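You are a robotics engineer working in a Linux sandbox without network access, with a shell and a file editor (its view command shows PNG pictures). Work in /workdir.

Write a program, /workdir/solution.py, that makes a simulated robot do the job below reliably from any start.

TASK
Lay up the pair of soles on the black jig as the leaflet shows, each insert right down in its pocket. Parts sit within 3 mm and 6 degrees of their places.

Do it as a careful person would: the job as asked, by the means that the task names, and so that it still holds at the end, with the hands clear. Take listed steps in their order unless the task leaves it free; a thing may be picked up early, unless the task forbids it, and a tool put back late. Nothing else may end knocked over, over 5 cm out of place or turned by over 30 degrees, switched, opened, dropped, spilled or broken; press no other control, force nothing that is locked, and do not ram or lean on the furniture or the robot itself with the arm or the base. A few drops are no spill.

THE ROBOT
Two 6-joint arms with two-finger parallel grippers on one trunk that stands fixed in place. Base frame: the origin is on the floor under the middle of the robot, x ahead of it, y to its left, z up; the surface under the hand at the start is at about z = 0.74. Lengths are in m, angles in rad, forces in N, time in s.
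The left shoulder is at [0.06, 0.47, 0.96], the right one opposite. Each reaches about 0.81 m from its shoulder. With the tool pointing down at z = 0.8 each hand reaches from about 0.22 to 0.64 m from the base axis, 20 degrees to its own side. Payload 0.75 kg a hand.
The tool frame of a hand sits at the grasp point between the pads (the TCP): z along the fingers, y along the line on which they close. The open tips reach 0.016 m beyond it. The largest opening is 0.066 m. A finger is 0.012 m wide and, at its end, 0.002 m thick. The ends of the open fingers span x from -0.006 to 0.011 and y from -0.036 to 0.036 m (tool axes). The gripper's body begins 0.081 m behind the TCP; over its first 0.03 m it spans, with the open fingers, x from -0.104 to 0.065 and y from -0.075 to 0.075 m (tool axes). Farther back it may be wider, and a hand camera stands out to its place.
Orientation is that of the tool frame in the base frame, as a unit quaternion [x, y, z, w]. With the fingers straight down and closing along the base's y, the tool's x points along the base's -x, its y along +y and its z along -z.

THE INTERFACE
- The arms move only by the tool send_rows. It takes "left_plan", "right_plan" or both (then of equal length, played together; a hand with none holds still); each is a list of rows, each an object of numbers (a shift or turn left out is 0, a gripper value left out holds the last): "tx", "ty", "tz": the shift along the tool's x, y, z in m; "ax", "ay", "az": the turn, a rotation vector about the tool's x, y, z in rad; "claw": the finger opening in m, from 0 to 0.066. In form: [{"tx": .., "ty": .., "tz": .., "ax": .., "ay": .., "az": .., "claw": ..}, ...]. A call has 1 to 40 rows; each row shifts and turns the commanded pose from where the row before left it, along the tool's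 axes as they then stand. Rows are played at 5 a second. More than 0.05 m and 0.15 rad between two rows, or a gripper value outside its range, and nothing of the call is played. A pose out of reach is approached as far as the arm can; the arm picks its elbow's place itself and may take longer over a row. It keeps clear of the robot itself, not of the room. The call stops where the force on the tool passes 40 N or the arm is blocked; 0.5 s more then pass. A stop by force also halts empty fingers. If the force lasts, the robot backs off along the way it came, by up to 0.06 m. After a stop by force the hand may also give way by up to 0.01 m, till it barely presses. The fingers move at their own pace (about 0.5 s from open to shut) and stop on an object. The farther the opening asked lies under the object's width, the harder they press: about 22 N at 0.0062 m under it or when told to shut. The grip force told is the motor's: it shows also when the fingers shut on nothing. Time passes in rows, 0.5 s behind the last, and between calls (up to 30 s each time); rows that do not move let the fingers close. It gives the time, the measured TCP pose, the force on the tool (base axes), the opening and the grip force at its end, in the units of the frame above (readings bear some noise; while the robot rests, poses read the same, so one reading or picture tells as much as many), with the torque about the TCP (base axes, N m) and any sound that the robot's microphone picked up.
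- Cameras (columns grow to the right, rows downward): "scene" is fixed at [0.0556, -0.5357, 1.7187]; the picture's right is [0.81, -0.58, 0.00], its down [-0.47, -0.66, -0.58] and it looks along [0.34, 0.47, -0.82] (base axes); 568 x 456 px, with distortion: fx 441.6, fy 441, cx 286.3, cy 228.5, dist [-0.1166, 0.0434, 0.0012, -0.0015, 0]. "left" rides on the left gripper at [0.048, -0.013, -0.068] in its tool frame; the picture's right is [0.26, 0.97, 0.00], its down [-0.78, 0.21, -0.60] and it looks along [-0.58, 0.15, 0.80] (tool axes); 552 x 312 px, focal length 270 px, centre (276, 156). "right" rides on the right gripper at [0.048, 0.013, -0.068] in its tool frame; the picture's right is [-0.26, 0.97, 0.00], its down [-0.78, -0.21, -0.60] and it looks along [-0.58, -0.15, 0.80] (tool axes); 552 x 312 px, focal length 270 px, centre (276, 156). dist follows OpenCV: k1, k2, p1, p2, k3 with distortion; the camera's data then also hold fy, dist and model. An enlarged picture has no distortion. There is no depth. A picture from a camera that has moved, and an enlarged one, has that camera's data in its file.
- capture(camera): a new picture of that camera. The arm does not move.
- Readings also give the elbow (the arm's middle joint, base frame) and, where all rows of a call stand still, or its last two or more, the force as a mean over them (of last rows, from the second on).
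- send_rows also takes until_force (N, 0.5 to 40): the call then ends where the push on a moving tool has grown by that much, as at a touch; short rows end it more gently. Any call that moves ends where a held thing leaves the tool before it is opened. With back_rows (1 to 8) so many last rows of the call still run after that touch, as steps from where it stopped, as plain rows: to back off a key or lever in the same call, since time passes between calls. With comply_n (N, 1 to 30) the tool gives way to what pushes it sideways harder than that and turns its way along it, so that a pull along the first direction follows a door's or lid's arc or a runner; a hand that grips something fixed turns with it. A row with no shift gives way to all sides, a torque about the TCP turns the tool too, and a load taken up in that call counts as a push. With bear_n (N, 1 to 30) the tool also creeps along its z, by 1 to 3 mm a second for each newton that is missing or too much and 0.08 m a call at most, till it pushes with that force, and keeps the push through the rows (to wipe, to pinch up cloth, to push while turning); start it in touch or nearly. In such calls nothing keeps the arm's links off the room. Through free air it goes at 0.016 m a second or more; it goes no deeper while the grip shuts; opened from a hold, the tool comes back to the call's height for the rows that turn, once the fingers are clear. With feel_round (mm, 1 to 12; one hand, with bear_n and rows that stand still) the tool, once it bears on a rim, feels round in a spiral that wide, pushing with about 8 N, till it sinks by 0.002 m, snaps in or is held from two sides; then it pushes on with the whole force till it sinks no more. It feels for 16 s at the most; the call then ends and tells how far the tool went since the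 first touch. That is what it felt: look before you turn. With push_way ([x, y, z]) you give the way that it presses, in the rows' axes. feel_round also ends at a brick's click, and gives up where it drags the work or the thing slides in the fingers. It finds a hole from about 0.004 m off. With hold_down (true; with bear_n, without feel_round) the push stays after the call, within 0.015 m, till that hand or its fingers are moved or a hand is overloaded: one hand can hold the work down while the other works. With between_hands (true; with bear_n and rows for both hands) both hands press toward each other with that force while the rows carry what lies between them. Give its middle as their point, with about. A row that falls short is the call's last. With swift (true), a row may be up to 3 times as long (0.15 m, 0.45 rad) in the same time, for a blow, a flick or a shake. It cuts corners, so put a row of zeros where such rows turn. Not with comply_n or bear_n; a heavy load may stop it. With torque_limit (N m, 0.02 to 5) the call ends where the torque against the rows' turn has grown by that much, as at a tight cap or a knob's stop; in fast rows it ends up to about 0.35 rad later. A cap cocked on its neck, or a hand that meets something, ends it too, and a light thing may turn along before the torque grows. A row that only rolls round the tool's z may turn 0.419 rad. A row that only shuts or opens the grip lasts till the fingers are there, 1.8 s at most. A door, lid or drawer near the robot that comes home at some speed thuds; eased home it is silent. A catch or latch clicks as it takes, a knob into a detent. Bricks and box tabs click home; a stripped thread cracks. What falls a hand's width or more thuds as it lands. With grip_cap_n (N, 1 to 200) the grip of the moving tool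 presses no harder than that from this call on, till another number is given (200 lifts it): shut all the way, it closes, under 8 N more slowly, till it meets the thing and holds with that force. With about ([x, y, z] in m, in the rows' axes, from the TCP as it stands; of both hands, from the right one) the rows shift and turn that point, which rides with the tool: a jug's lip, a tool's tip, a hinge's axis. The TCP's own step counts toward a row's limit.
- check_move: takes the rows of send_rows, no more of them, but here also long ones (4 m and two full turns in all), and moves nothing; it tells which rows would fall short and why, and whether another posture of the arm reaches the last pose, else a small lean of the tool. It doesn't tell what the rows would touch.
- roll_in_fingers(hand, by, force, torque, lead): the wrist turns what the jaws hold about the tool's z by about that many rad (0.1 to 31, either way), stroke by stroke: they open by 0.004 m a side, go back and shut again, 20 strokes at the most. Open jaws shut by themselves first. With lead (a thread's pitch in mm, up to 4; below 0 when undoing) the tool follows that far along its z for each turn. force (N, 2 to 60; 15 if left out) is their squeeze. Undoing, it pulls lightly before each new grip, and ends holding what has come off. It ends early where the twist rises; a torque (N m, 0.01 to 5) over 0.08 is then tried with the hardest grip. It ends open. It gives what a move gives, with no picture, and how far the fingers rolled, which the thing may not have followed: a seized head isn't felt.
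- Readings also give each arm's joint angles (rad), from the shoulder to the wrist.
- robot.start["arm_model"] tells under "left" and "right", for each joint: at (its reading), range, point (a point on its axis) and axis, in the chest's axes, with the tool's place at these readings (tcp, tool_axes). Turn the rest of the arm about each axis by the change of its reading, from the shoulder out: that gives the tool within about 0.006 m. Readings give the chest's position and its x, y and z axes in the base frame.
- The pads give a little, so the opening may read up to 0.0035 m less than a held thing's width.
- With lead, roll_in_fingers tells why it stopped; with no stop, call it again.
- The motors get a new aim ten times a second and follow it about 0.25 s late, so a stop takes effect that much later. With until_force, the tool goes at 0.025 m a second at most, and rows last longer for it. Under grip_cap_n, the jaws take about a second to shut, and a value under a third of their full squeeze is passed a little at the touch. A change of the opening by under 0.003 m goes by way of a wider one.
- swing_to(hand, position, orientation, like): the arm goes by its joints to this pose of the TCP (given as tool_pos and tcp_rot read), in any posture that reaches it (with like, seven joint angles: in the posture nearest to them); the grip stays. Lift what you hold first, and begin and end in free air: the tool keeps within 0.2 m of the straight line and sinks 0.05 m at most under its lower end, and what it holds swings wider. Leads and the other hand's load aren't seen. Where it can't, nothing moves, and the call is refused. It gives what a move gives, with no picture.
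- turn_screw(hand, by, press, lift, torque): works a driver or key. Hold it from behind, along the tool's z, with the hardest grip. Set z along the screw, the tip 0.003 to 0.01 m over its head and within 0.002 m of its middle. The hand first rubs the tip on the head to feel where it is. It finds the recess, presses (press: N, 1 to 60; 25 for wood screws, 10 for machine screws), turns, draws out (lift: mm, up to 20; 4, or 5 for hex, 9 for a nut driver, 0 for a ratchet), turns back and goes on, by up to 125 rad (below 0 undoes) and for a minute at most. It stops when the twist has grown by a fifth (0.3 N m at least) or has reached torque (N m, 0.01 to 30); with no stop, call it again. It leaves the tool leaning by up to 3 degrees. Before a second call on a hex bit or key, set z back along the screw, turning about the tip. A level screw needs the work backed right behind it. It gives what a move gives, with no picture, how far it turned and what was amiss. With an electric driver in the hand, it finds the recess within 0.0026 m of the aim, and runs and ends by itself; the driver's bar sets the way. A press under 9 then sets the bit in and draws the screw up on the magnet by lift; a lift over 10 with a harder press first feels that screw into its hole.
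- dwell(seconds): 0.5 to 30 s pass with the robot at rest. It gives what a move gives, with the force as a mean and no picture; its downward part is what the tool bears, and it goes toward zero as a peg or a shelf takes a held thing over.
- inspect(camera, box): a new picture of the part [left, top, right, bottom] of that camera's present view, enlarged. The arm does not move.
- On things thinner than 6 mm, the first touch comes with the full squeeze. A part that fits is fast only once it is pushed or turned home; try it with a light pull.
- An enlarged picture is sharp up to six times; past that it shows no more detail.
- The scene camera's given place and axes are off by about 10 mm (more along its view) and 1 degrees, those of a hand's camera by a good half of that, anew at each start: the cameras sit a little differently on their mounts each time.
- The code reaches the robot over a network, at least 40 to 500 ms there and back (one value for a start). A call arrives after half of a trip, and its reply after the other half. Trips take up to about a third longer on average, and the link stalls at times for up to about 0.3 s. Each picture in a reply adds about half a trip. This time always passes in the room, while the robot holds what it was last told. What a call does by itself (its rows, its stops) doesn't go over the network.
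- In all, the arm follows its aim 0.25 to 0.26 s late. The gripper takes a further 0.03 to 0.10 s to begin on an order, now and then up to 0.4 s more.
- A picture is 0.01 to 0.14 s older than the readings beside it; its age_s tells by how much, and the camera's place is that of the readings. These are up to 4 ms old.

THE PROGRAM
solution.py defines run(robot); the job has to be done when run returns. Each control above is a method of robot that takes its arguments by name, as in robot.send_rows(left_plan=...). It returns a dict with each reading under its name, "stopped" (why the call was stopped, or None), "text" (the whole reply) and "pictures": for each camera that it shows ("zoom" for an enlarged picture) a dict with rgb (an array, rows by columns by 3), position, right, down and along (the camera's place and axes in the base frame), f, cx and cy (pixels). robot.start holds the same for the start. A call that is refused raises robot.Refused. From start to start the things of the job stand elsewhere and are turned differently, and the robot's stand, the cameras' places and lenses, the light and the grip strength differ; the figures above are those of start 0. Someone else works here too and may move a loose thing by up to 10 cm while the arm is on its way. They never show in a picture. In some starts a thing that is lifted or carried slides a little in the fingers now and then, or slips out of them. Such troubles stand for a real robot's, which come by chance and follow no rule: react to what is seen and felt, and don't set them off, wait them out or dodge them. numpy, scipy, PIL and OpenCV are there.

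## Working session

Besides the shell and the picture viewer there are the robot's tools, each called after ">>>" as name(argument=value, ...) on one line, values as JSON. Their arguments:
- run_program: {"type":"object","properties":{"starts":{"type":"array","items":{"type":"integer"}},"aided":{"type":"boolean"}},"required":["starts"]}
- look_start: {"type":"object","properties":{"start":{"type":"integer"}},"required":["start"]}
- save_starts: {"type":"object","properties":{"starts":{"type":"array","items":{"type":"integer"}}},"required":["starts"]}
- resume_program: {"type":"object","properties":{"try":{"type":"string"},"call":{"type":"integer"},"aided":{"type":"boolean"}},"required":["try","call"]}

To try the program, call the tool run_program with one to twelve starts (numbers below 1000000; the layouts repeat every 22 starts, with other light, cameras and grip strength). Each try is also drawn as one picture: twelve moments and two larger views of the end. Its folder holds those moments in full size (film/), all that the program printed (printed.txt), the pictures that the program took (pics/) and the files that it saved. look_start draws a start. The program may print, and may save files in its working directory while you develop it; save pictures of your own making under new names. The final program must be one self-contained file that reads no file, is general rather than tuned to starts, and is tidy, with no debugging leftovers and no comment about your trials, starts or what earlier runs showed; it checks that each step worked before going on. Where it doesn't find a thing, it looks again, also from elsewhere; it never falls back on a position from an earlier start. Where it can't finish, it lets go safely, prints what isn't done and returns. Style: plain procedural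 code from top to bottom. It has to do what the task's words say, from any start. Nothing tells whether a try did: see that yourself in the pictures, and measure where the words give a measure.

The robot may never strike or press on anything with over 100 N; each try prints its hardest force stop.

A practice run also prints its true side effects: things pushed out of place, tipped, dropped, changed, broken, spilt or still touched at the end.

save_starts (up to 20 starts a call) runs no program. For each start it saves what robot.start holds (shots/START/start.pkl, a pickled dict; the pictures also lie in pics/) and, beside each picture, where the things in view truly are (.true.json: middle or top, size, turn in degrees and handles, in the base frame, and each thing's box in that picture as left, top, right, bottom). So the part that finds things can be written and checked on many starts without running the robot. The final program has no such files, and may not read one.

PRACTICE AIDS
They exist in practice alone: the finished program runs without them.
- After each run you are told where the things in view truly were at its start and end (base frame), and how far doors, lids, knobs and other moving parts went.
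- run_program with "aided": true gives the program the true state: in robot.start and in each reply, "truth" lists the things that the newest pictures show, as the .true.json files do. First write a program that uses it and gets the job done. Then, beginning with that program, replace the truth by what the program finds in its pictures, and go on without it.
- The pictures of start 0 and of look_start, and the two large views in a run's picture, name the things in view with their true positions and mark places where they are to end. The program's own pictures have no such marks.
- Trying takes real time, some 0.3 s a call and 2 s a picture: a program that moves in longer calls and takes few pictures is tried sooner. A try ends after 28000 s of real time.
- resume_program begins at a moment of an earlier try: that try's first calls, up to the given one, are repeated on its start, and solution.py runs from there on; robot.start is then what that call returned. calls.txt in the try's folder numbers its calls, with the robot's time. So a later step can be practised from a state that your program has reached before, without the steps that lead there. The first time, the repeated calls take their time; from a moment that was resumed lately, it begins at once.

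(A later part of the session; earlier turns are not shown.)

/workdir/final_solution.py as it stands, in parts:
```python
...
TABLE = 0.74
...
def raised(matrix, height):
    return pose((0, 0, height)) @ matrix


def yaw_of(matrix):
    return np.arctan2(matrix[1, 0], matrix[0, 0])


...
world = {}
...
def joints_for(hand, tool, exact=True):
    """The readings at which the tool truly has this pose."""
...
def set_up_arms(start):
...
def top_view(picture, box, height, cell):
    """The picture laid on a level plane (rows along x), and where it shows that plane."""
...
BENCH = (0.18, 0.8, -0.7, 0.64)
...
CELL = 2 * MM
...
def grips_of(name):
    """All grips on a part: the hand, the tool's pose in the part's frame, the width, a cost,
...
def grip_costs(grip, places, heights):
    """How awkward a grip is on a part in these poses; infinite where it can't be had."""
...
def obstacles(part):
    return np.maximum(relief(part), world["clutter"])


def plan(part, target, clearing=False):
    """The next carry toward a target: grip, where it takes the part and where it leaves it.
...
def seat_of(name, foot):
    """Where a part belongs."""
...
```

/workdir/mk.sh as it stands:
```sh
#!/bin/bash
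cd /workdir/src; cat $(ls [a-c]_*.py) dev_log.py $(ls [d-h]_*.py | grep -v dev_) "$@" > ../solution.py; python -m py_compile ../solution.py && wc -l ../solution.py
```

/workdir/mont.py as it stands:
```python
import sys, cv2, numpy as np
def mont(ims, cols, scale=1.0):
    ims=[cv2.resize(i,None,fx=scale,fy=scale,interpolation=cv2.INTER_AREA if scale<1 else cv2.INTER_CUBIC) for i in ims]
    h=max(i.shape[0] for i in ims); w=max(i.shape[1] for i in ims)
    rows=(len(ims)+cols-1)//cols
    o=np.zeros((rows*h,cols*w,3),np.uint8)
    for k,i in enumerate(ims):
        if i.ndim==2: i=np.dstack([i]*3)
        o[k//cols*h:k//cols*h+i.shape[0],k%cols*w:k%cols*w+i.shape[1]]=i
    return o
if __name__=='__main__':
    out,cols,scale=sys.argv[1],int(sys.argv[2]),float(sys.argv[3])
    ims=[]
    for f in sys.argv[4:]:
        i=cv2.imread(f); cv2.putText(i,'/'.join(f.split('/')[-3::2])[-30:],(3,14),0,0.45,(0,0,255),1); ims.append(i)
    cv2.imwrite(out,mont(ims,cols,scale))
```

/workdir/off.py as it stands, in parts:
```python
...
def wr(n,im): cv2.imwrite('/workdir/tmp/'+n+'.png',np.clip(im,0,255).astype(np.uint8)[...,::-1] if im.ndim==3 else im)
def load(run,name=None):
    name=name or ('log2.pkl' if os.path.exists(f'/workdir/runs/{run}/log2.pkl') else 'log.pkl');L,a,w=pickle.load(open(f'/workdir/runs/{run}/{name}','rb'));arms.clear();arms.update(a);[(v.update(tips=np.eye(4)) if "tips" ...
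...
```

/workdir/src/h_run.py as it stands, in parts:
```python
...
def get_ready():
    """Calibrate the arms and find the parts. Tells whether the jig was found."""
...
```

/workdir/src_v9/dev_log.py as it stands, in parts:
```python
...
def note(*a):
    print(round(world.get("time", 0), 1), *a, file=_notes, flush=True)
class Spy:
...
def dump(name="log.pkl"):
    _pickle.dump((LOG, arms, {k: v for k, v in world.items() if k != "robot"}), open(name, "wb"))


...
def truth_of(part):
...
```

```bash
cd /workdir && cat src/h_run.py off.py; ls runs | tail -30
```

```text
# ---------------------------------------------------------------- the job

KINDS = ("outsole", "midsole", "cushion", "shank", "pad")
ATTEMPTS = 25


def get_ready():
    """Calibrate the arms and find the parts. Tells whether the jig was found."""
    overview, close_ups, sightings = [], [], []
    for hand in HANDS:
        park(hand)
    for hand in HANDS:
        use(hand)
        for shift in (0, 0.03, -0.03):
            world["tag"] = "survey"
            pictures = survey(hand, shift)
            world["tag"] = "jig"
            jig_pictures = calibrate(hand, pictures, sightings)
            if len(jig_pictures) > 5:
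                break
        else:
            print("The jig was not found.")
            return False
        sight_fingertips(hand, pictures)
        note_table_colour(hand, pictures)
        overview, close_ups = overview + pictures, close_ups + jig_pictures
    world["board"] = {"name": "jig", "pose": world["jig"], "astray": False, "checks left": 0}
    world["parts"] = [{"name": name, "pose": None, "last seen": None, "failed": [], "ghosts": [],
                       "astray": False, "checks left": 2, "allowance": np.zeros(2)}
                      for name in list(SHAPES)[1:] + list(INSERTS)]
    for part in world["parts"]:
        part["pose"] = likeliest(part, overview + close_ups * (part["name"] == "shank"), WORK_AREA)
    for part in world["parts"]:
        if part["pose"] is None:
            find(part)
    map_ground(overview)
    checkpoint("ready")
    return True


def carry(part, foot):
    """Move a part one step toward its place on a foot, or with no foot out of the way.

    Tells whether it was let go in its place."""
    if propped(part, part["pose"]):
        gauge_roll(part)
    side = np.sign(part["pose"][1, 3] - world["jig"][1, 3])
    target = seat_of(part["name"], foot) if foot else world["jig"] @ pose((0, 0.05 * side, 0.03))
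    step = plan(part, target, clearing=not foot)
    if step is None:
        part["ghosts"].append(part["pose"])
        lose(part, part["pose"][:3, 3])
        return False
    grip, start, end, last = step
    if not take(part, grip, start):
        return False
    if last:
        return insert(part, grip["hand"], foot, end)
    lay_down(part, grip["hand"], end)
    return False


def set_aside(part):
    """See to it that a part lies neither on the jig nor on a sole. Tells whether that worked."""
    for _ in range(ATTEMPTS):
        if part["pose"] is None and not find(part):
            return False
        if not on_jig(part["pose"], 0.01) and not (
                part["name"] in INSERTS and soles_under(part, part["pose"][:3, 3])):
            return True
        carry(part, None)
    return False


def lies_at(part, seat):
    if part["pose"] is None:
        return False
    off = between(nearest_alike(part["name"], seat, part["pose"]), part["pose"])
    return length(off[:2]) < 2 * MM and abs(off[5]) < 0.05


def lay(part, foot, placed=False):
    """Bring a part into its place on one foot and seat it there. Tells whether that worked."""
    base, seat = base_of(part["name"], foot), seat_insert if part["name"] in INSERTS else seat_sole
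    for _ in range(ATTEMPTS):
        if base["astray"]:
            base.update({"astray": False, "checks left": base["checks left"] - 1})
            if not lay(base, foot, placed=True):
                return False
        elif placed:
            if seat(part, foot):
                return True
            placed = base["astray"] and part["pose"] is not None
        elif part["pose"] is not None or find(part):
            placed = carry(part, foot) or lies_at(part, seat_of(part["name"], foot))
        else:
            return False
    return False


def lay_up():
    """Clear the jig and lay the parts in the leaflet's order. Tells whether all went in."""
    if not all(set_aside(part) for part in lying_parts()[::-1]):
        return False
    for kind, (foot, side) in itertools.product(KINDS, FEET.items()):
        checkpoint(foot + " " + kind)
        free = [part for part in world["parts"] if part["name"] in (kind, f"{foot} {kind}")
                and not any(part is other for other in world["laid"].values())]
        part = min(free, key=lambda each: 1 if each["pose"] is None else side * each["pose"][1, 3])
        if not lay(part, foot):
            return False
        world["laid"][kind, foot] = part
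    return True


def look_over():
    """Look at the finished soles once more, and seat again any insert that has left its pocket."""
    for foot in FEET:
        world["tag"] = "over"
        pictures = views_of(world["laid"]["midsole", foot]["pose"][:3, 3], foot, 0.2, 0.03)
        for kind in INSERTS:
            seat = seat_of(kind, foot)
            seen = look_at(kind, seat, pictures) if pictures else seat
            note("  over", kind, foot, seen is not None and between(seat, seen) * 1000)
            if seen is None or gap(seen, seat) > 3 * MM:
                part = world["laid"].pop((kind, foot))
                if lay(part, foot, placed=True):
                    world["laid"][kind, foot] = part


def withdraw():
    """Set down whatever is still held, and take both hands clear of the work."""
    for hand in HANDS:
        if arms[hand]["load"]:
            height = held_pose(hand)[2, 3] - relief(None)[cells(held_pose(hand)[:3, 3])]
            glide(hand, DOWN * height)
            let_go(hand)
        park(hand)


def run(robot):
    world.clear()
    world.update(robot=robot, laid={})
    set_up_arms(robot.start)
    try:
        if get_ready() and lay_up():
            look_over()
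    except (robot.Refused, ValueError, IndexError) as error:
        print(f"Stopped early: {error}")
    withdraw()
    for kind, foot in itertools.product(KINDS, FEET):
        if (kind, foot) not in world["laid"]:
            print(f"Not done: the {foot} {kind} is not in its place.")
import pickle,glob,sys,os
import numpy as np
np.set_printoptions(precision=4, suppress=True, linewidth=200)
for _f in sorted(glob.glob('/workdir/src/[a-h]_*.py')):
    if 'dev' not in _f: exec(compile(open(_f).read(),_f,'exec'))
from mont import mont
def note(*a): print(*a)
def wr(n,im): cv2.imwrite('/workdir/tmp/'+n+'.png',np.clip(im,0,255).astype(np.uint8)[...,::-1] if im.ndim==3 else im)
def load(run,name=None):
    name=name or ('log2.pkl' if os.path.exists(f'/workdir/runs/{run}/log2.pkl') else 'log.pkl');L,a,w=pickle.load(open(f'/workdir/runs/{run}/{name}','rb'));arms.clear();arms.update(a);[(v.update(tips=np.eye(4)) if "tips" not in v else 0) for v in arms.values()];world.clear();world.update(w);return L
def draw(p,things=(),s=1,text=None):
    im=cv2.resize(p['rgb'],None,fx=s,fy=s,interpolation=cv2.INTER_CUBIC)
    for (th,T),col in zip(things,itertools.cycle([(255,0,0),(255,0,255),(255,255,0),(0,255,255)])):
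        ic=inverse(camera_of(p))@T;pts,_,_,v,g=match_edges(th,ic,p,clear_view(p),2)
        for u in (project(p,apply(ic,pts))[v]+.5)*s-.5: cv2.circle(im,tuple(np.round(u*16).astype(int)),14,col,-1,cv2.LINE_AA,4)
    cv2.putText(im,text or f"{p.get('n')} {p.get('tag')}",(3,18),0,.6,(255,0,0),2)
    return im
026_start10
026_start25
026_start7
026_start9
027_start44
027_start45
027_start46
027_start47
027_start48
027_start49
028_start45
029_start45
030_start45
031_start45
032_start45
032_start47
032_start50
032_start51
032_start52
032_start53
033_start47
033_start50
033_start53
034_start47
035_start11
035_start12
035_start13
035_start14
035_start15
035_start16
```

```bash
cd /workdir && cat src/x14.py; cat > src/x16.py <<'EOF'


def run(robot):
    robot = Spy(robot)
    world.clear()
    world.update(robot=robot, laid={})
    set_up_arms(robot.start)
    try:
        get_ready()
        for part in world["parts"]:
            note(part["name"], None if part["pose"] is None else (part["pose"][:3, 3], yaw_of(part["pose"])), part["pose"] is not None and truth_of(part))
    finally:
        dump()
EOF
./mk.sh x16.py
```

```text
def run(robot):
    world.clear()
    world.update(robot=Spy(robot), laid={})
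    set_up_arms(robot.start)
    global gauge_roll
    good = gauge_roll
    def bad(part):
        part["pose"] = part["pose"] @ spin(0, 0.42 * part["sign"])
    try:
        get_ready()
        for part in [p for p in world["parts"] if p["name"] == "shank"]:
            for trial in range(4):
                if part["pose"] is None and not find(part):
                    note("LOST"); break
                note("TRIAL", trial, truth_of(part))
                if propped(part, part["pose"]) and trial == 0:
                    good(part)
                gauge_roll = lambda part: 0
                if trial < 3:
                    part["pose"] = (part["pose"] if trial == 0 else flat(part["pose"], part["pose"][2, 3])) @ spin(0, 0.4 * (-1) ** trial)
                carry(part, None)
    finally:
        withdraw()
        dump()
1945 ../solution.py
```

>>> run_program(starts=[11,13], aided=true)

```text
start 11: the program ran to its end; ended at 314 s after 130 calls; force stops 0; side effects: none; picture: runs/036_start11/film.png
truly, at the start (base frame, m): left-foot outsole middle [0.596, 0.137, 0.749], turned -163.0 degrees; left-foot midsole middle [0.553, -0.288, 0.752], turned -177.0 degrees; heel cushion middle [0.408, 0.141, 0.746], turned -82.0 degrees; arch shank middle [0.329, -0.205, 0.743], turned -84.0 degrees; forefoot pad middle [0.352, -0.207, 0.748], turned -44.0 degrees; right-foot outsole middle [0.54, 0.342, 0.749], turned -27.0 degrees; right-foot midsole middle [0.59, -0.436, 0.752], turned -173.0 degrees; heel cushion middle [0.386, 0.303, 0.746], turned 80.0 degrees; arch shank middle [0.456, -0.103, 0.755], turned -100.0 degrees; forefoot pad middle [0.366, -0.384, 0.744], turned 86.0 degrees; shank rest middle [0.348, 0.01, 0.745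], turned -90.0 degrees; shank rest middle [0.348, -0.11, 0.745], turned -90.0 degrees
truly, at the end (base frame, m): left-foot outsole middle [0.596, 0.137, 0.749], turned -163.0 degrees; left-foot midsole middle [0.553, -0.288, 0.752], turned -177.0 degrees; heel cushion middle [0.408, 0.141, 0.746], turned -82.0 degrees; arch shank middle [0.329, -0.205, 0.743], turned -84.0 degrees; forefoot pad middle [0.352, -0.207, 0.748], turned -44.0 degrees; right-foot outsole middle [0.54, 0.342, 0.749], turned -27.0 degrees; right-foot midsole middle [0.59, -0.436, 0.752], turned -173.0 degrees; heel cushion middle [0.386, 0.303, 0.746], turned 80.0 degrees; arch shank middle [0.456, -0.103, 0.755], turned -100.0 degrees; forefoot pad middle [0.366, -0.384, 0.744], turned 86.0 degrees; shank rest middle [0.348, -0.11, 0.745], turned -90.0 degrees; shank rest middle [0.348, 0.01, 0.745], turned -90.0 degrees

start 13: the program ran to its end; ended at 319 s after 129 calls; force stops 0; side effects: none; picture: runs/036_start13/film.png
truly, at the start (base frame, m): left-foot outsole middle [0.56, 0.191, 0.749], turned 1.0 degrees; left-foot midsole middle [0.606, -0.271, 0.752], turned 163.0 degrees; heel cushion middle [0.346, 0.186, 0.746], turned -8.0 degrees; arch shank middle [0.435, 0.087, 0.743], turned 178.0 degrees; forefoot pad middle [0.358, -0.4, 0.744], turned 93.0 degrees; right-foot outsole middle [0.585, 0.353, 0.749], turned 147.0 degrees; right-foot midsole middle [0.587, -0.462, 0.752], turned -143.0 degrees; heel cushion middle [0.387, 0.365, 0.746], turned 80.0 degrees; arch shank middle [0.358, -0.379, 0.751], turned -46.0 degrees; forefoot pad middle [0.416, -0.237, 0.744], turned -57.0 degrees; shank rest middle [0.348, 0.01, 0.745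], turned -90.0 degrees; shank rest middle [0.348, -0.11, 0.745], turned -90.0 degrees
truly, at the end (base frame, m): left-foot outsole middle [0.56, 0.191, 0.749], turned 1.0 degrees; left-foot midsole middle [0.606, -0.271, 0.752], turned 163.0 degrees; heel cushion middle [0.346, 0.186, 0.746], turned -8.0 degrees; arch shank middle [0.435, 0.087, 0.743], turned 178.0 degrees; forefoot pad middle [0.358, -0.4, 0.744], turned 93.0 degrees; right-foot outsole middle [0.585, 0.353, 0.749], turned 147.0 degrees; right-foot midsole middle [0.587, -0.462, 0.752], turned -143.0 degrees; heel cushion middle [0.387, 0.365, 0.746], turned 80.0 degrees; arch shank middle [0.358, -0.379, 0.751], turned -46.0 degrees; forefoot pad middle [0.416, -0.237, 0.744], turned -57.0 degrees; shank rest middle [0.348, -0.11, 0.745], turned -90.0 degrees; shank rest middle [0.348, 0.01, 0.745], turned -90.0 degrees
```

```bash
cd /workdir && tail -22 runs/036_start11/notes.txt; tail -22 runs/036_start13/notes.txt; cat > t61.py <<'EOF'
from off import *
import off
for run in ('036_start11','036_start13'):
    L=load(run)
    S=[p for p in L if p['tag']=='survey']
    ims=[]
    h=obstacles(None)
    img=np.clip((h-TABLE)/0.03*255,0,255)
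    layers=[]
    for p in S:
        im,valid=top_view(p,BENCH,TABLE,CELL)
        layers.append(np.where(valid[...,None],im,np.nan))
    top=np.nan_to_num(np.nanmedian(layers,axis=0))
    both=np.vstack([top[::-1,::-1],np.dstack([img]*3)[::-1,::-1]])
    wr('map'+run[-2:],cv2.resize(both,None,fx=2,fy=2,interpolation=cv2.INTER_NEAREST))
EOF
python t61.py 2>&1 | grep -v Warn
```

```text
166.3 likeliest right outsole [0.74, 0.3, 0.08, 0.05] [array([0.5496, 0.3378, 0.7392])]
166.3 likeliest left midsole [0.82, 0.51, 0.3, 0.21] [array([ 0.5564, -0.2915,  0.7394])]
166.3 likeliest right midsole [0.85, 0.3, 0.22, 0.12] [array([ 0.5922, -0.4408,  0.7397])]
166.3 likeliest cushion [0.86, 0.8, 0.45, 0.41] [array([0.3938, 0.3007, 0.74  ])]
166.3 likeliest shank [0.9, 0.53, 0.42, 0.3] [array([ 0.4612, -0.1072,  0.752 ])]
166.3 likeliest pad [0.95, 0.94, 0.52, 0.5] [array([ 0.3692, -0.3863,  0.74  ])]
166.3 likeliest cushion [0.8, 0.34, 0.3, 0.29] [array([0.4154, 0.1384, 0.74  ])]
166.3 likeliest shank [0.3] [False]
166.3 likeliest pad [0.94, 0.47, 0.47, 0.32] [array([ 0.3578, -0.2102,  0.74  ])]
256.8 likeliest shank [0.25] [False]
313.1 likeliest shank [0.15] [False]
313.1 CHECKPOINT 130 ready
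313.1 left outsole (array([0.6033, 0.1343, 0.7402]), np.float64(-2.839445045207478)) {'centre': [0.596, 0.137, 0.749], 'yaw': -163.0, 'tilt': 0, 'foot_top_z': [0.74, 0.759]}
313.1 right outsole (array([0.5496, 0.3378, 0.7392]), np.float64(-0.47352555881223246)) {'centre': [0.54, 0.342, 0.749], 'yaw': -27.0, 'tilt': 0, 'foot_top_z': [0.74, 0.759]}
313.1 left midsole (array([ 0.5564, -0.2915,  0.7394]), np.float64(-3.1009142221491444)) {'centre': [0.553, -0.288, 0.752], 'yaw': -177.0, 'tilt': 0, 'foot_top_z': [0.74, 0.763]}
313.1 right midsole (array([ 0.5922, -0.4408,  0.7397]), np.float64(-3.020194875111585)) {'centre': [0.59, -0.436, 0.752], 'yaw': -173.0, 'tilt': 0, 'foot_top_z': [0.74, 0.763]}
313.1 cushion (array([0.3938, 0.3007, 0.74  ]), np.float64(1.9388644973617504)) {'centre': [0.386, 0.303, 0.746], 'yaw': 80.0, 'tilt': 0, 'foot_top_z': [0.74, 0.752]}
313.1 shank (array([ 0.4612, -0.1072,  0.752 ]), np.float64(1.3808455630966678)) {'centre': [0.456, -0.103, 0.755], 'yaw': -100.0, 'tilt': 0, 'foot_top_z': [0.752, 0.758]}
313.1 pad (array([ 0.3692, -0.3863,  0.74  ]), np.float64(1.5019834400205572)) {'centre': [0.366, -0.384, 0.744], 'yaw': 86.0, 'tilt': 0, 'foot_top_z': [0.74, 0.749]}
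313.1 cushion (array([0.4154, 0.1384, 0.74  ]), np.float64(2.94609306060233)) {'centre': [0.408, 0.141, 0.746], 'yaw': -82.0, 'tilt': 0, 'foot_top_z': [0.74, 0.752]}
313.1 shank None False
313.1 pad (array([ 0.3578, -0.2102,  0.74  ]), np.float64(2.375716592826089)) {'centre': [0.352, -0.207, 0.748], 'yaw': -44.0, 'tilt': 9, 'foot_top_z': [0.739, 0.757]}
169.0 likeliest right outsole [0.69, 0.3, 0.09, 0.04] [array([0.59  , 0.3463, 0.7397])]
169.0 likeliest left midsole [0.84, 0.45, 0.3, 0.19] [array([ 0.6032, -0.2767,  0.7397])]
169.0 likeliest right midsole [0.88, 0.3, 0.18, 0.1] [array([ 0.5831, -0.4682,  0.7398])]
169.0 likeliest cushion [0.89, 0.84, 0.48, 0.44] [array([0.3501, 0.1818, 0.74  ])]
169.0 likeliest shank [0.84, 0.55, 0.48, 0.4] [array([0.437 , 0.0834, 0.74  ])]
169.0 likeliest pad [0.95, 0.44, 0.39, 0.38] [array([ 0.4142, -0.2415,  0.74  ])]
169.0 likeliest cushion [0.84, 0.44, 0.4, 0.3] [array([0.3921, 0.3606, 0.74  ])]
169.0 likeliest shank [0.55, 0.4, 0.3, 0.26] [array([ 0.3557, -0.3802,  0.74  ])]
169.0 likeliest pad [0.3, 0.12] [False]
261.2 likeliest pad [0.25] [False]
318.9 likeliest pad [0.15, 0.13] [False]
318.9 CHECKPOINT 129 ready
318.9 left outsole (array([0.563 , 0.1841, 0.7394]), np.float64(0.002734307954392948)) {'centre': [0.56, 0.191, 0.749], 'yaw': 1.0, 'tilt': 0, 'foot_top_z': [0.74, 0.759]}
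318.9 right outsole (array([0.59  , 0.3463, 0.7397]), np.float64(2.5509802508089163)) {'centre': [0.585, 0.353, 0.749], 'yaw': 147.0, 'tilt': 0, 'foot_top_z': [0.74, 0.759]}
318.9 left midsole (array([ 0.6032, -0.2767,  0.7397]), np.float64(2.822876065564274)) {'centre': [0.606, -0.271, 0.752], 'yaw': 163.0, 'tilt': 0, 'foot_top_z': [0.74, 0.763]}
318.9 right midsole (array([ 0.5831, -0.4682,  0.7398]), np.float64(-2.509396040708449)) {'centre': [0.587, -0.462, 0.752], 'yaw': -143.0, 'tilt': 0, 'foot_top_z': [0.74, 0.763]}
318.9 cushion (array([0.3501, 0.1818, 0.74  ]), np.float64(0.23030913909513012)) {'centre': [0.346, 0.186, 0.746], 'yaw': -8.0, 'tilt': 0, 'foot_top_z': [0.74, 0.752]}
318.9 shank (array([0.437 , 0.0834, 0.74  ]), np.float64(3.0898323867493946)) {'centre': [0.435, 0.087, 0.743], 'yaw': 178.0, 'tilt': 0, 'foot_top_z': [0.74, 0.746]}
318.9 pad (array([ 0.4142, -0.2415,  0.74  ]), np.float64(2.151521905146213)) {'centre': [0.416, -0.237, 0.744], 'yaw': -57.0, 'tilt': 0, 'foot_top_z': [0.74, 0.749]}
318.9 cushion (array([0.3921, 0.3606, 0.74  ]), np.float64(2.714232130829524)) {'centre': [0.387, 0.365, 0.746], 'yaw': 80.0, 'tilt': 0, 'foot_top_z': [0.74, 0.752]}
318.9 shank (array([ 0.3557, -0.3802,  0.74  ]), np.float64(2.3691217404396987)) {'centre': [0.358, -0.379, 0.751], 'yaw': -46.0, 'tilt': 19, 'foot_top_z': [0.739, 0.763]}
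318.9 pad None False
  top=np.nan_to_num(np.nanmedian(layers,axis=0))
```

View /workdir/tmp/map11.png

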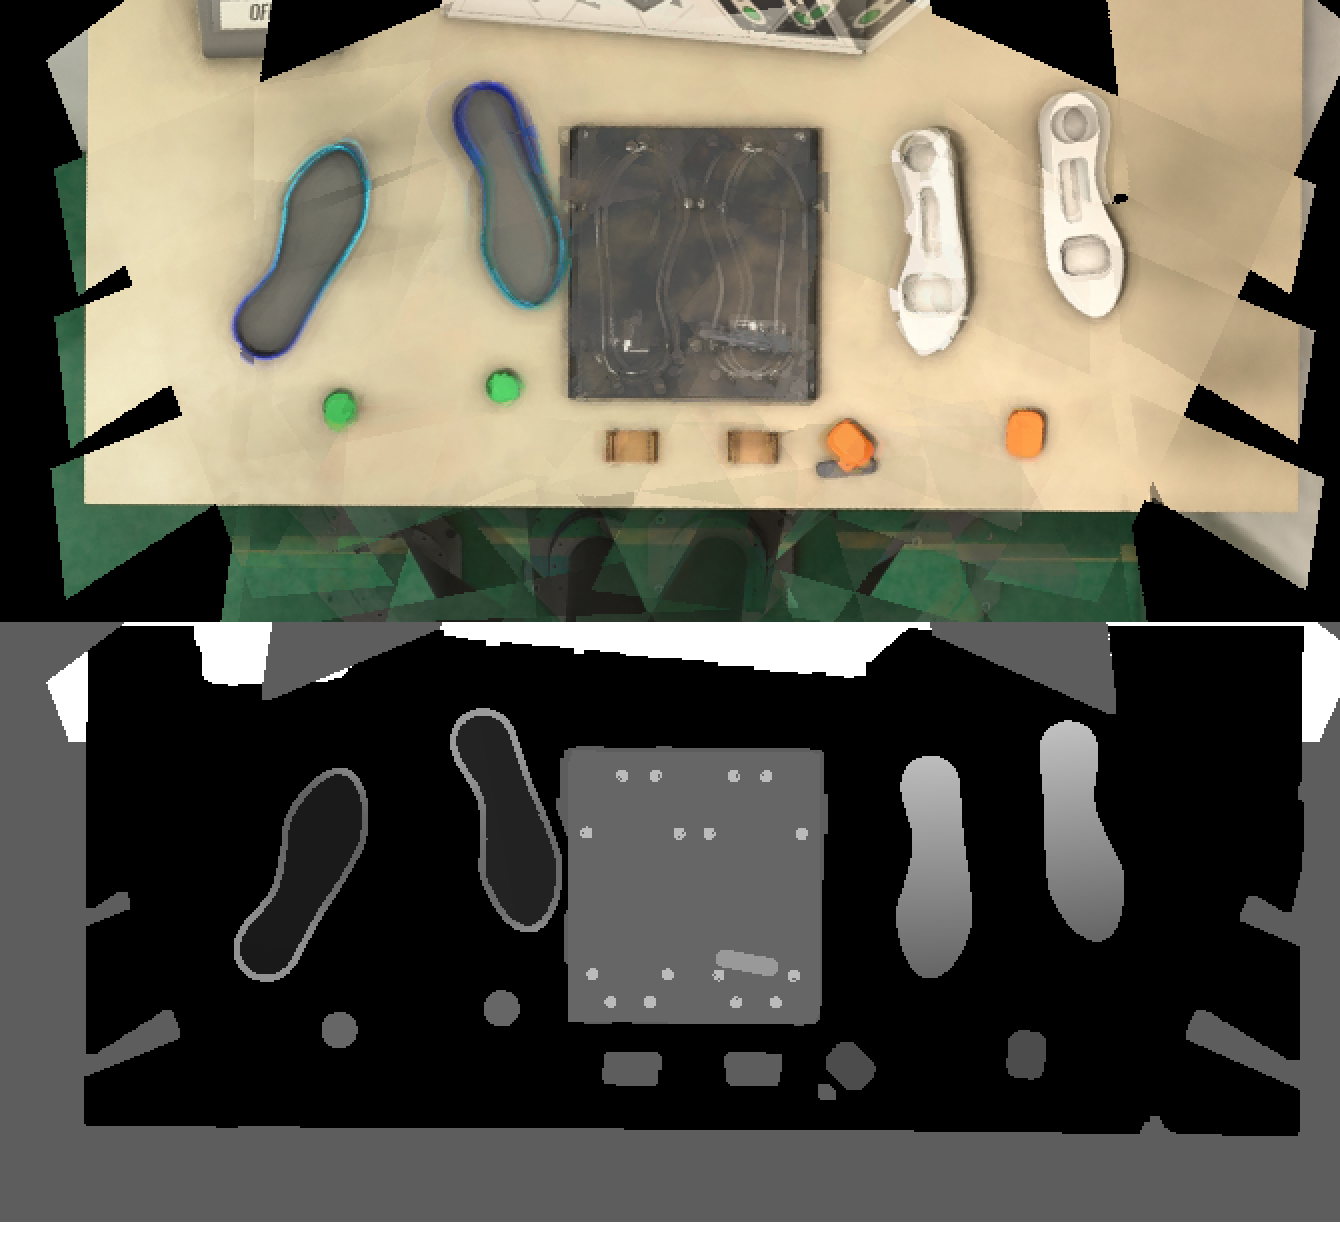

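View /workdir/tmp/map13.png

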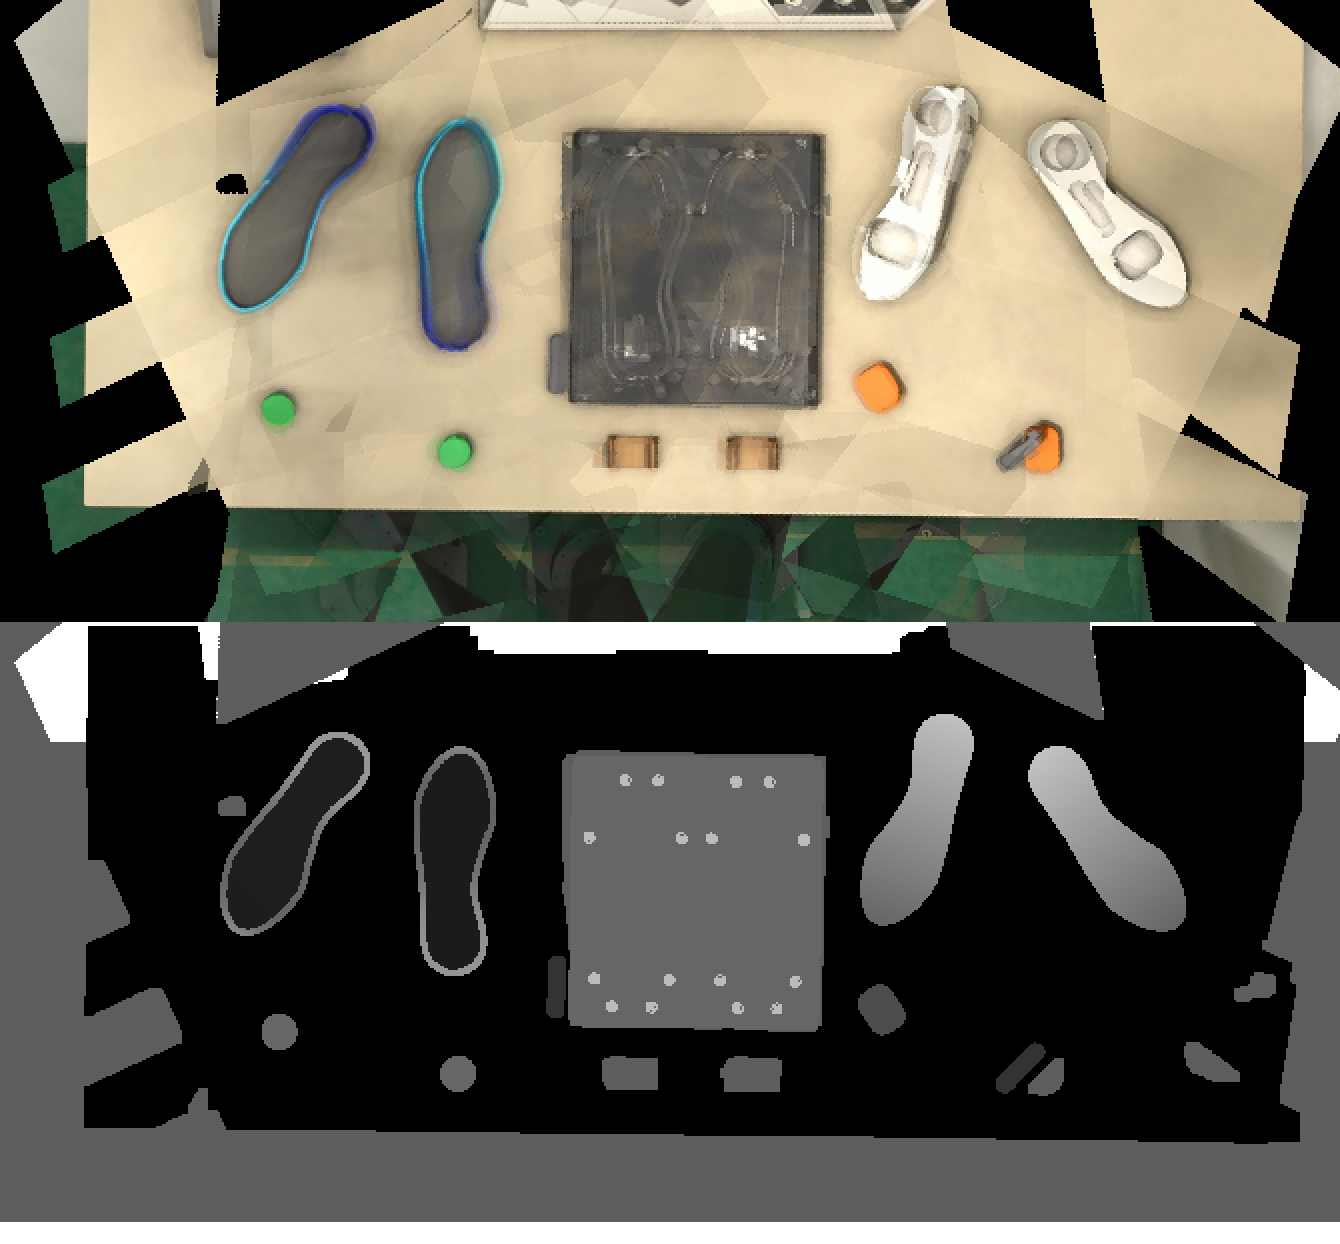

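```bash
cd /workdir && cat > t62.py <<'EOF'
from off import *
import off
L=load('036_start11')
part=world['parts'][0]
print(plan(part,seat_of(part['name'],'left')) is not None)
h=obstacles(part); wider=ndimage.maximum_filter(h,3)
for g in grips_of(part['name']):
    tool=part['pose']@g['tool']
    j=joints_for(g['hand'],np.array([tool,raised(tool,0.07)]))
    print(g['hand'],round(g['hold'][2],2),round(float(np.arccos(-g['tool'][2,2])),2),grip_costs(g,part['pose'],None),grip_costs(g,part['pose'],wider),j[0],j[1])
L=load('036_start13')
part=world['parts'][5]
print(plan(part,seat_of(part['name'],'left')) is not None)
EOF
python t62.py 2>&1 | grep -v Warn; tail -30 runs/035_start11/calls.txt | cut -c1-150; cat runs/035_start11/printed.txt
```

```text
plan left outsole left cost inf take inf hold -32 0.04 lean 0.15 True [0.5374 0.0061 0.752 ] -0.01
False
left 0.04 0.15 inf inf [-0.5734 -0.1142  0.2437  0.1907  1.3934 -0.9943] [-0.5747 -0.2221  0.2437  0.1884  1.5006 -0.9812]
right 0.04 0.15 inf inf [ 0.837  -0.1184  0.2489 -0.0813  1.3175  0.5275] [ 0.8373 -0.2045  0.249  -0.08    1.4036  0.5214]
left 0.04 0.1 inf inf [-0.5132 -0.1163  0.2438 -0.0058  1.5537 -0.9068] [-0.5145 -0.2189  0.2438 -0.0058  1.6561 -0.9144]
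right 0.04 0.1 inf inf [ 0.8087 -0.1194  0.2485  0.0352  1.5409  0.4819] [ 0.8089 -0.2008  0.2485  0.0353  1.6224  0.4857]
left 0.04 0.3 inf inf [-0.47   -0.1053  0.2438 -0.1461  1.6863 -0.8641] [-0.4713 -0.204   0.2438 -0.1488  1.7828 -0.8852]
right 0.04 0.3 inf inf [ 0.7886 -0.1103  0.2481  0.1179  1.7143  0.4657] [ 0.7888 -0.1885  0.2482  0.1197  1.792   0.476 ]
left 0.04 0.42 inf inf [-0.4468 -0.0936  0.2439 -0.2259  1.7656 -0.8485] [-0.448  -0.1902  0.2439 -0.2317  1.8579 -0.8771]
right 0.04 0.42 inf inf [ 0.7778 -0.1009  0.2479  0.1658  1.8155  0.4632] [ 0.778  -0.1773  0.248   0.1696  1.8909  0.4774]
left 0.04 0.52 inf inf [-0.429  -0.0813  0.2439 -0.2908  1.831  -0.8409] [-0.4302 -0.1761  0.2439 -0.3     1.9197 -0.8755]
right 0.04 0.52 inf inf [ 0.7696 -0.091   0.2477  0.2057  1.8982  0.4652] [ 0.7698 -0.166   0.2478  0.2118  1.9716  0.4827]
left 0.04 0.61 inf inf [-0.4144 -0.0684  0.244  -0.3487  1.8891 -0.8381] [-0.4156 -0.1618  0.2439 -0.3616  1.9744 -0.8782]
right 0.04 0.61 inf inf [ 0.7629 -0.0807  0.2476  0.2422  1.9712  0.4701] [ 0.763  -0.1546  0.2476  0.2509  2.0429  0.4908]
left 0.04 0.7 inf inf [-0.4011 -0.054   0.244  -0.4066  1.9464 -0.8391] [-0.4022 -0.1461  0.244  -0.4236  2.028  -0.8846]
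right 0.04 0.7 inf inf [ 0.7567 -0.0692  0.2474  0.2798  2.043   0.4782] [ 0.7569 -0.142   0.2475  0.2915  2.1129  0.5025]
left 0.04 0.77 inf inf [-0.3917 -0.0419  0.244  -0.4519  1.9903 -0.8425] [-0.3928 -0.1329  0.244  -0.4725  2.069  -0.8924]
right 0.04 0.77 inf inf [ 0.7524 -0.0595  0.2473  0.3102  2.098   0.4869] [ 0.7526 -0.1316  0.2474  0.3246  2.1664  0.5142]
left 3.18 0.15 inf inf [-0.5084 -0.1149  0.2439 -0.042   1.5873  2.2394] [-0.5097 -0.2171  0.2439 -0.0424  1.6889  2.2282]
right 3.18 0.15 inf inf [ 0.8082 -0.1186  0.2479  0.0546  1.5864 -2.6614] [ 0.8084 -0.1998  0.248   0.0549  1.6675 -2.656 ]
left 3.18 0.1 inf inf [-0.5681 -0.1156  0.2438  0.15    1.4256  2.159 ] [-0.5695 -0.2231  0.2438  0.1487  1.5327  2.1677]
right 3.18 0.1 inf inf [ 0.8364 -0.1194  0.2483 -0.0592  1.3638 -2.6208] [ 0.8366 -0.2051  0.2484 -0.0585  1.4497 -2.6249]
left 3.18 0.3 inf inf [-0.6191 -0.1021  0.2438  0.3262  1.3056  2.0638] [-0.6205 -0.2139  0.2437  0.3189  1.4139  2.0925]
right 3.18 0.3 inf inf [ 0.8608 -0.1088  0.2486 -0.1685  1.182  -2.5624] [ 0.861  -0.1985  0.2487 -0.1635  1.2709 -2.5772]
left 3.18 0.42 inf inf [-0.65   -0.0869  0.2437  0.4442  1.2402  1.9914] [-0.6514 -0.2013  0.2437  0.4305  1.347   2.0344]
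right 3.18 0.42 inf inf [ 0.8758 -0.0967  0.2488 -0.2473  1.0723 -2.5117] [ 0.876  -0.1889  0.2489 -0.2369  1.1623 -2.5353]
left 3.18 0.52 inf inf [-0.6753 -0.0703  0.2437  0.5504  1.1913  1.9217] [-0.6768 -0.1867  0.2437  0.5299  1.2952  1.9779]
right 3.18 0.52 inf inf [ 0.8882 -0.0833  0.249  -0.324   0.9818 -2.4572] [ 0.8884 -0.1775  0.2491 -0.3067  1.0719 -2.4904]
left 3.18 0.61 inf inf [-0.6975 -0.1219  0.3848  0.6738  1.0943  1.8061] [-0.699  -0.2411  0.3869  0.6407  1.1919  1.8783]
right 3.18 0.61 inf inf [ 0.8992 -0.0686  0.2491 -0.4044  0.9021 -2.396 ] [ 0.8994 -0.1646  0.2492 -0.3784  0.9914 -2.4401]
left 3.18 0.7 inf inf [-0.7188 -0.1511  0.4862  0.8083  1.0291  1.6811] [-0.7203 -0.2807  0.5064  0.7648  1.1119  1.7642]
right 3.18 0.7 inf inf [ 0.9098 -0.0515  0.2492 -0.4986  0.8255 -2.3202] [ 0.91   -0.1491  0.2493 -0.4608  0.9128 -2.3782]
left 3.18 0.77 inf inf [-0.7346 -0.161   0.5426  0.9172  0.998   1.5812] [-0.736  -0.2975  0.5751  0.8671  1.0694  1.6715]
right 3.18 0.77 inf inf [ 0.9177 -0.0367  0.2492 -0.5837  0.7692 -2.2489] [ 0.918  -0.1354  0.2494 -0.5342  0.8538 -2.3203]
Traceback (most recent call last):
  File "/workdir/t62.py", line 13, in <module>
    print(plan(part,seat_of(part['name'],'left')) is not None)
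                    ~~~~~~~^^^^^^^^^^^^^^^^^^^^^
  File "/workdir/src/g_handle.py", line 314, in seat_of
    return base_of(name, foot)["pose"] @ pose(offset)
           ~~~~~~~^^^^^^^^^^^^
  File "/workdir/src/g_handle.py", line 302, in base_of
    return world["board"] if below == "jig" else world["laid"][below, foot]
                                                 ~~~~~~~~~~~~~^^^^^^^^^^^^^
KeyError: ('midsole', 'left')
353 827.5 s capture
354 831.9 s send_rows
355 832.1 s capture
356 834.8 s send_rows
357 835.0 s capture
358 837.4 s send_rows
359 837.7 s capture
360 840.5 s send_rows
361 840.7 s capture
362 843.1 s send_rows
363 843.4 s capture
364 846.0 s send_rows
365 846.3 s capture
366 849.5 s send_rows
367 854.0 s send_rows
368 854.4 s capture
369 858.8 s send_rows
370 859.1 s capture
371 861.7 s send_rows
372 861.9 s capture
373 864.3 s send_rows
374 864.6 s capture
375 867.4 s send_rows
376 867.6 s capture
377 870.0 s send_rows
378 870.3 s capture
379 872.9 s send_rows
380 873.1 s capture
381 883.5 s send_rows
382 886.4 s send_rows
Not done: the left outsole is not in its place.
Not done: the right midsole is not in its place.
Not done: the left midsole is not in its place.
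Not done: the right cushion is not in its place.
Not done: the left cushion is not in its place.
Not done: the right shank is not in its place.
Not done: the left shank is not in its place.
Not done: the right pad is not in its place.
Not done: the left pad is not in its place.
```

```bash
cd /workdir; for d in runs/02[5-9]* runs/03[0-4]*; do [ -f $d/notes.txt ] && echo $d $(grep -cE "hemmed" $d/notes.txt) $(grep -cE "blocked" $d/notes.txt) $(grep -cE "NOT HELD" $d/notes.txt); done; cat src/x15.py; cat ed.py final.py
```

```text
runs/025_start22 0 0 0
runs/026_start10 0 1 1
runs/026_start25 0 0 0
runs/026_start7 0 0 0
runs/026_start9 0 1 1
runs/027_start44 0 0 0
runs/027_start45 0 0 0
runs/027_start46 0 0 0
runs/027_start47 0 1 0
runs/027_start48 0 0 0
runs/027_start49 0 0 1
runs/028_start45 0 0 0
runs/029_start45 0 0 0
runs/030_start45 0 0 0
runs/031_start45 0 0 0
runs/032_start45 0 0 0
runs/032_start47 0 0 6
runs/032_start50 0 0 0
runs/032_start51 0 0 1
runs/032_start52 0 0 0
runs/032_start53 0 0 0
runs/033_start47 0 3 2
runs/033_start50 0 4 3
runs/033_start53 0 1 3
runs/034_start47 0 0 0


def resume(robot, path):
    spy = Spy(robot)
    a, w = _pickle.load(open(path, 'rb'))
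    arms.update(a); world.update(w); world["robot"] = spy
    for hand in HANDS:
        tool = pose(robot.start[hand + "_tool_pos"], Rotation.from_quat(robot.start[hand + "_tcp_rot"]).as_rotvec())
        arms[hand]["joints"] = arms[hand]["aim"] = joint_angles(hand, tool)
        arms[hand]["width"] = robot.start[hand + "_width"]
    return spy
def run(robot):
    resume(robot, '/workdir/runs/032_start47/state494.pkl')
    part = min([p for p in world["parts"] if p["name"] == "shank"], key=lambda p: p["pose"][0, 3])
    grip = [g for g in grips_of("shank") if g["hand"] == "right" and abs(g["hold"][1][0] + 0.015) < 1e-4 and abs(np.arccos(-g["tool"][2, 2]) - 0.3) < 0.01][0]
    arms["right"]["load"] = {"name": "shank", "width": grip["width"], "grip": grip["tool"]}
    world["busy"] = "right"
    try:
        photo("right")
        note("width", arms["right"]["width"], truth_of(dict(part, pose=held_pose("right"))))
        if not on_edge("right"):
            return
        dropped(part, "right")
        note("found", find(part), truth_of(part))
        note("laid", lay(part, "right"), truth_of(part))
    finally:
        dump()
def edit(path, *pairs):
    s=open(path).read()
    for a,b in pairs:
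        assert s.count(a)==1,(path,a,s.count(a))
        s=s.replace(a,b)
    open(path,'w').write(s)
def cut(path,a,b=None):
    s=open(path).read();i=s.index(a);return s[i:s.index(b,i) if b else None]
import re,glob
src=''.join(open(f).read() for f in sorted(glob.glob('/workdir/src/[a-h]_*.py')) if 'dev_' not in f)
lines=[l for l in src.split('\n') if not re.match(r'\s*(note\(|checkpoint\(|world\["tag"\] =)',l)]
out='\n'.join(lines).rstrip()+'\n'
open('/workdir/final_solution.py','w').write(out)
compile(out,'final','exec');print(len(lines),'lines')
for i,l in enumerate(out.split('\n'),1):
    if len(l)>100: print(i,len(l),l)
```

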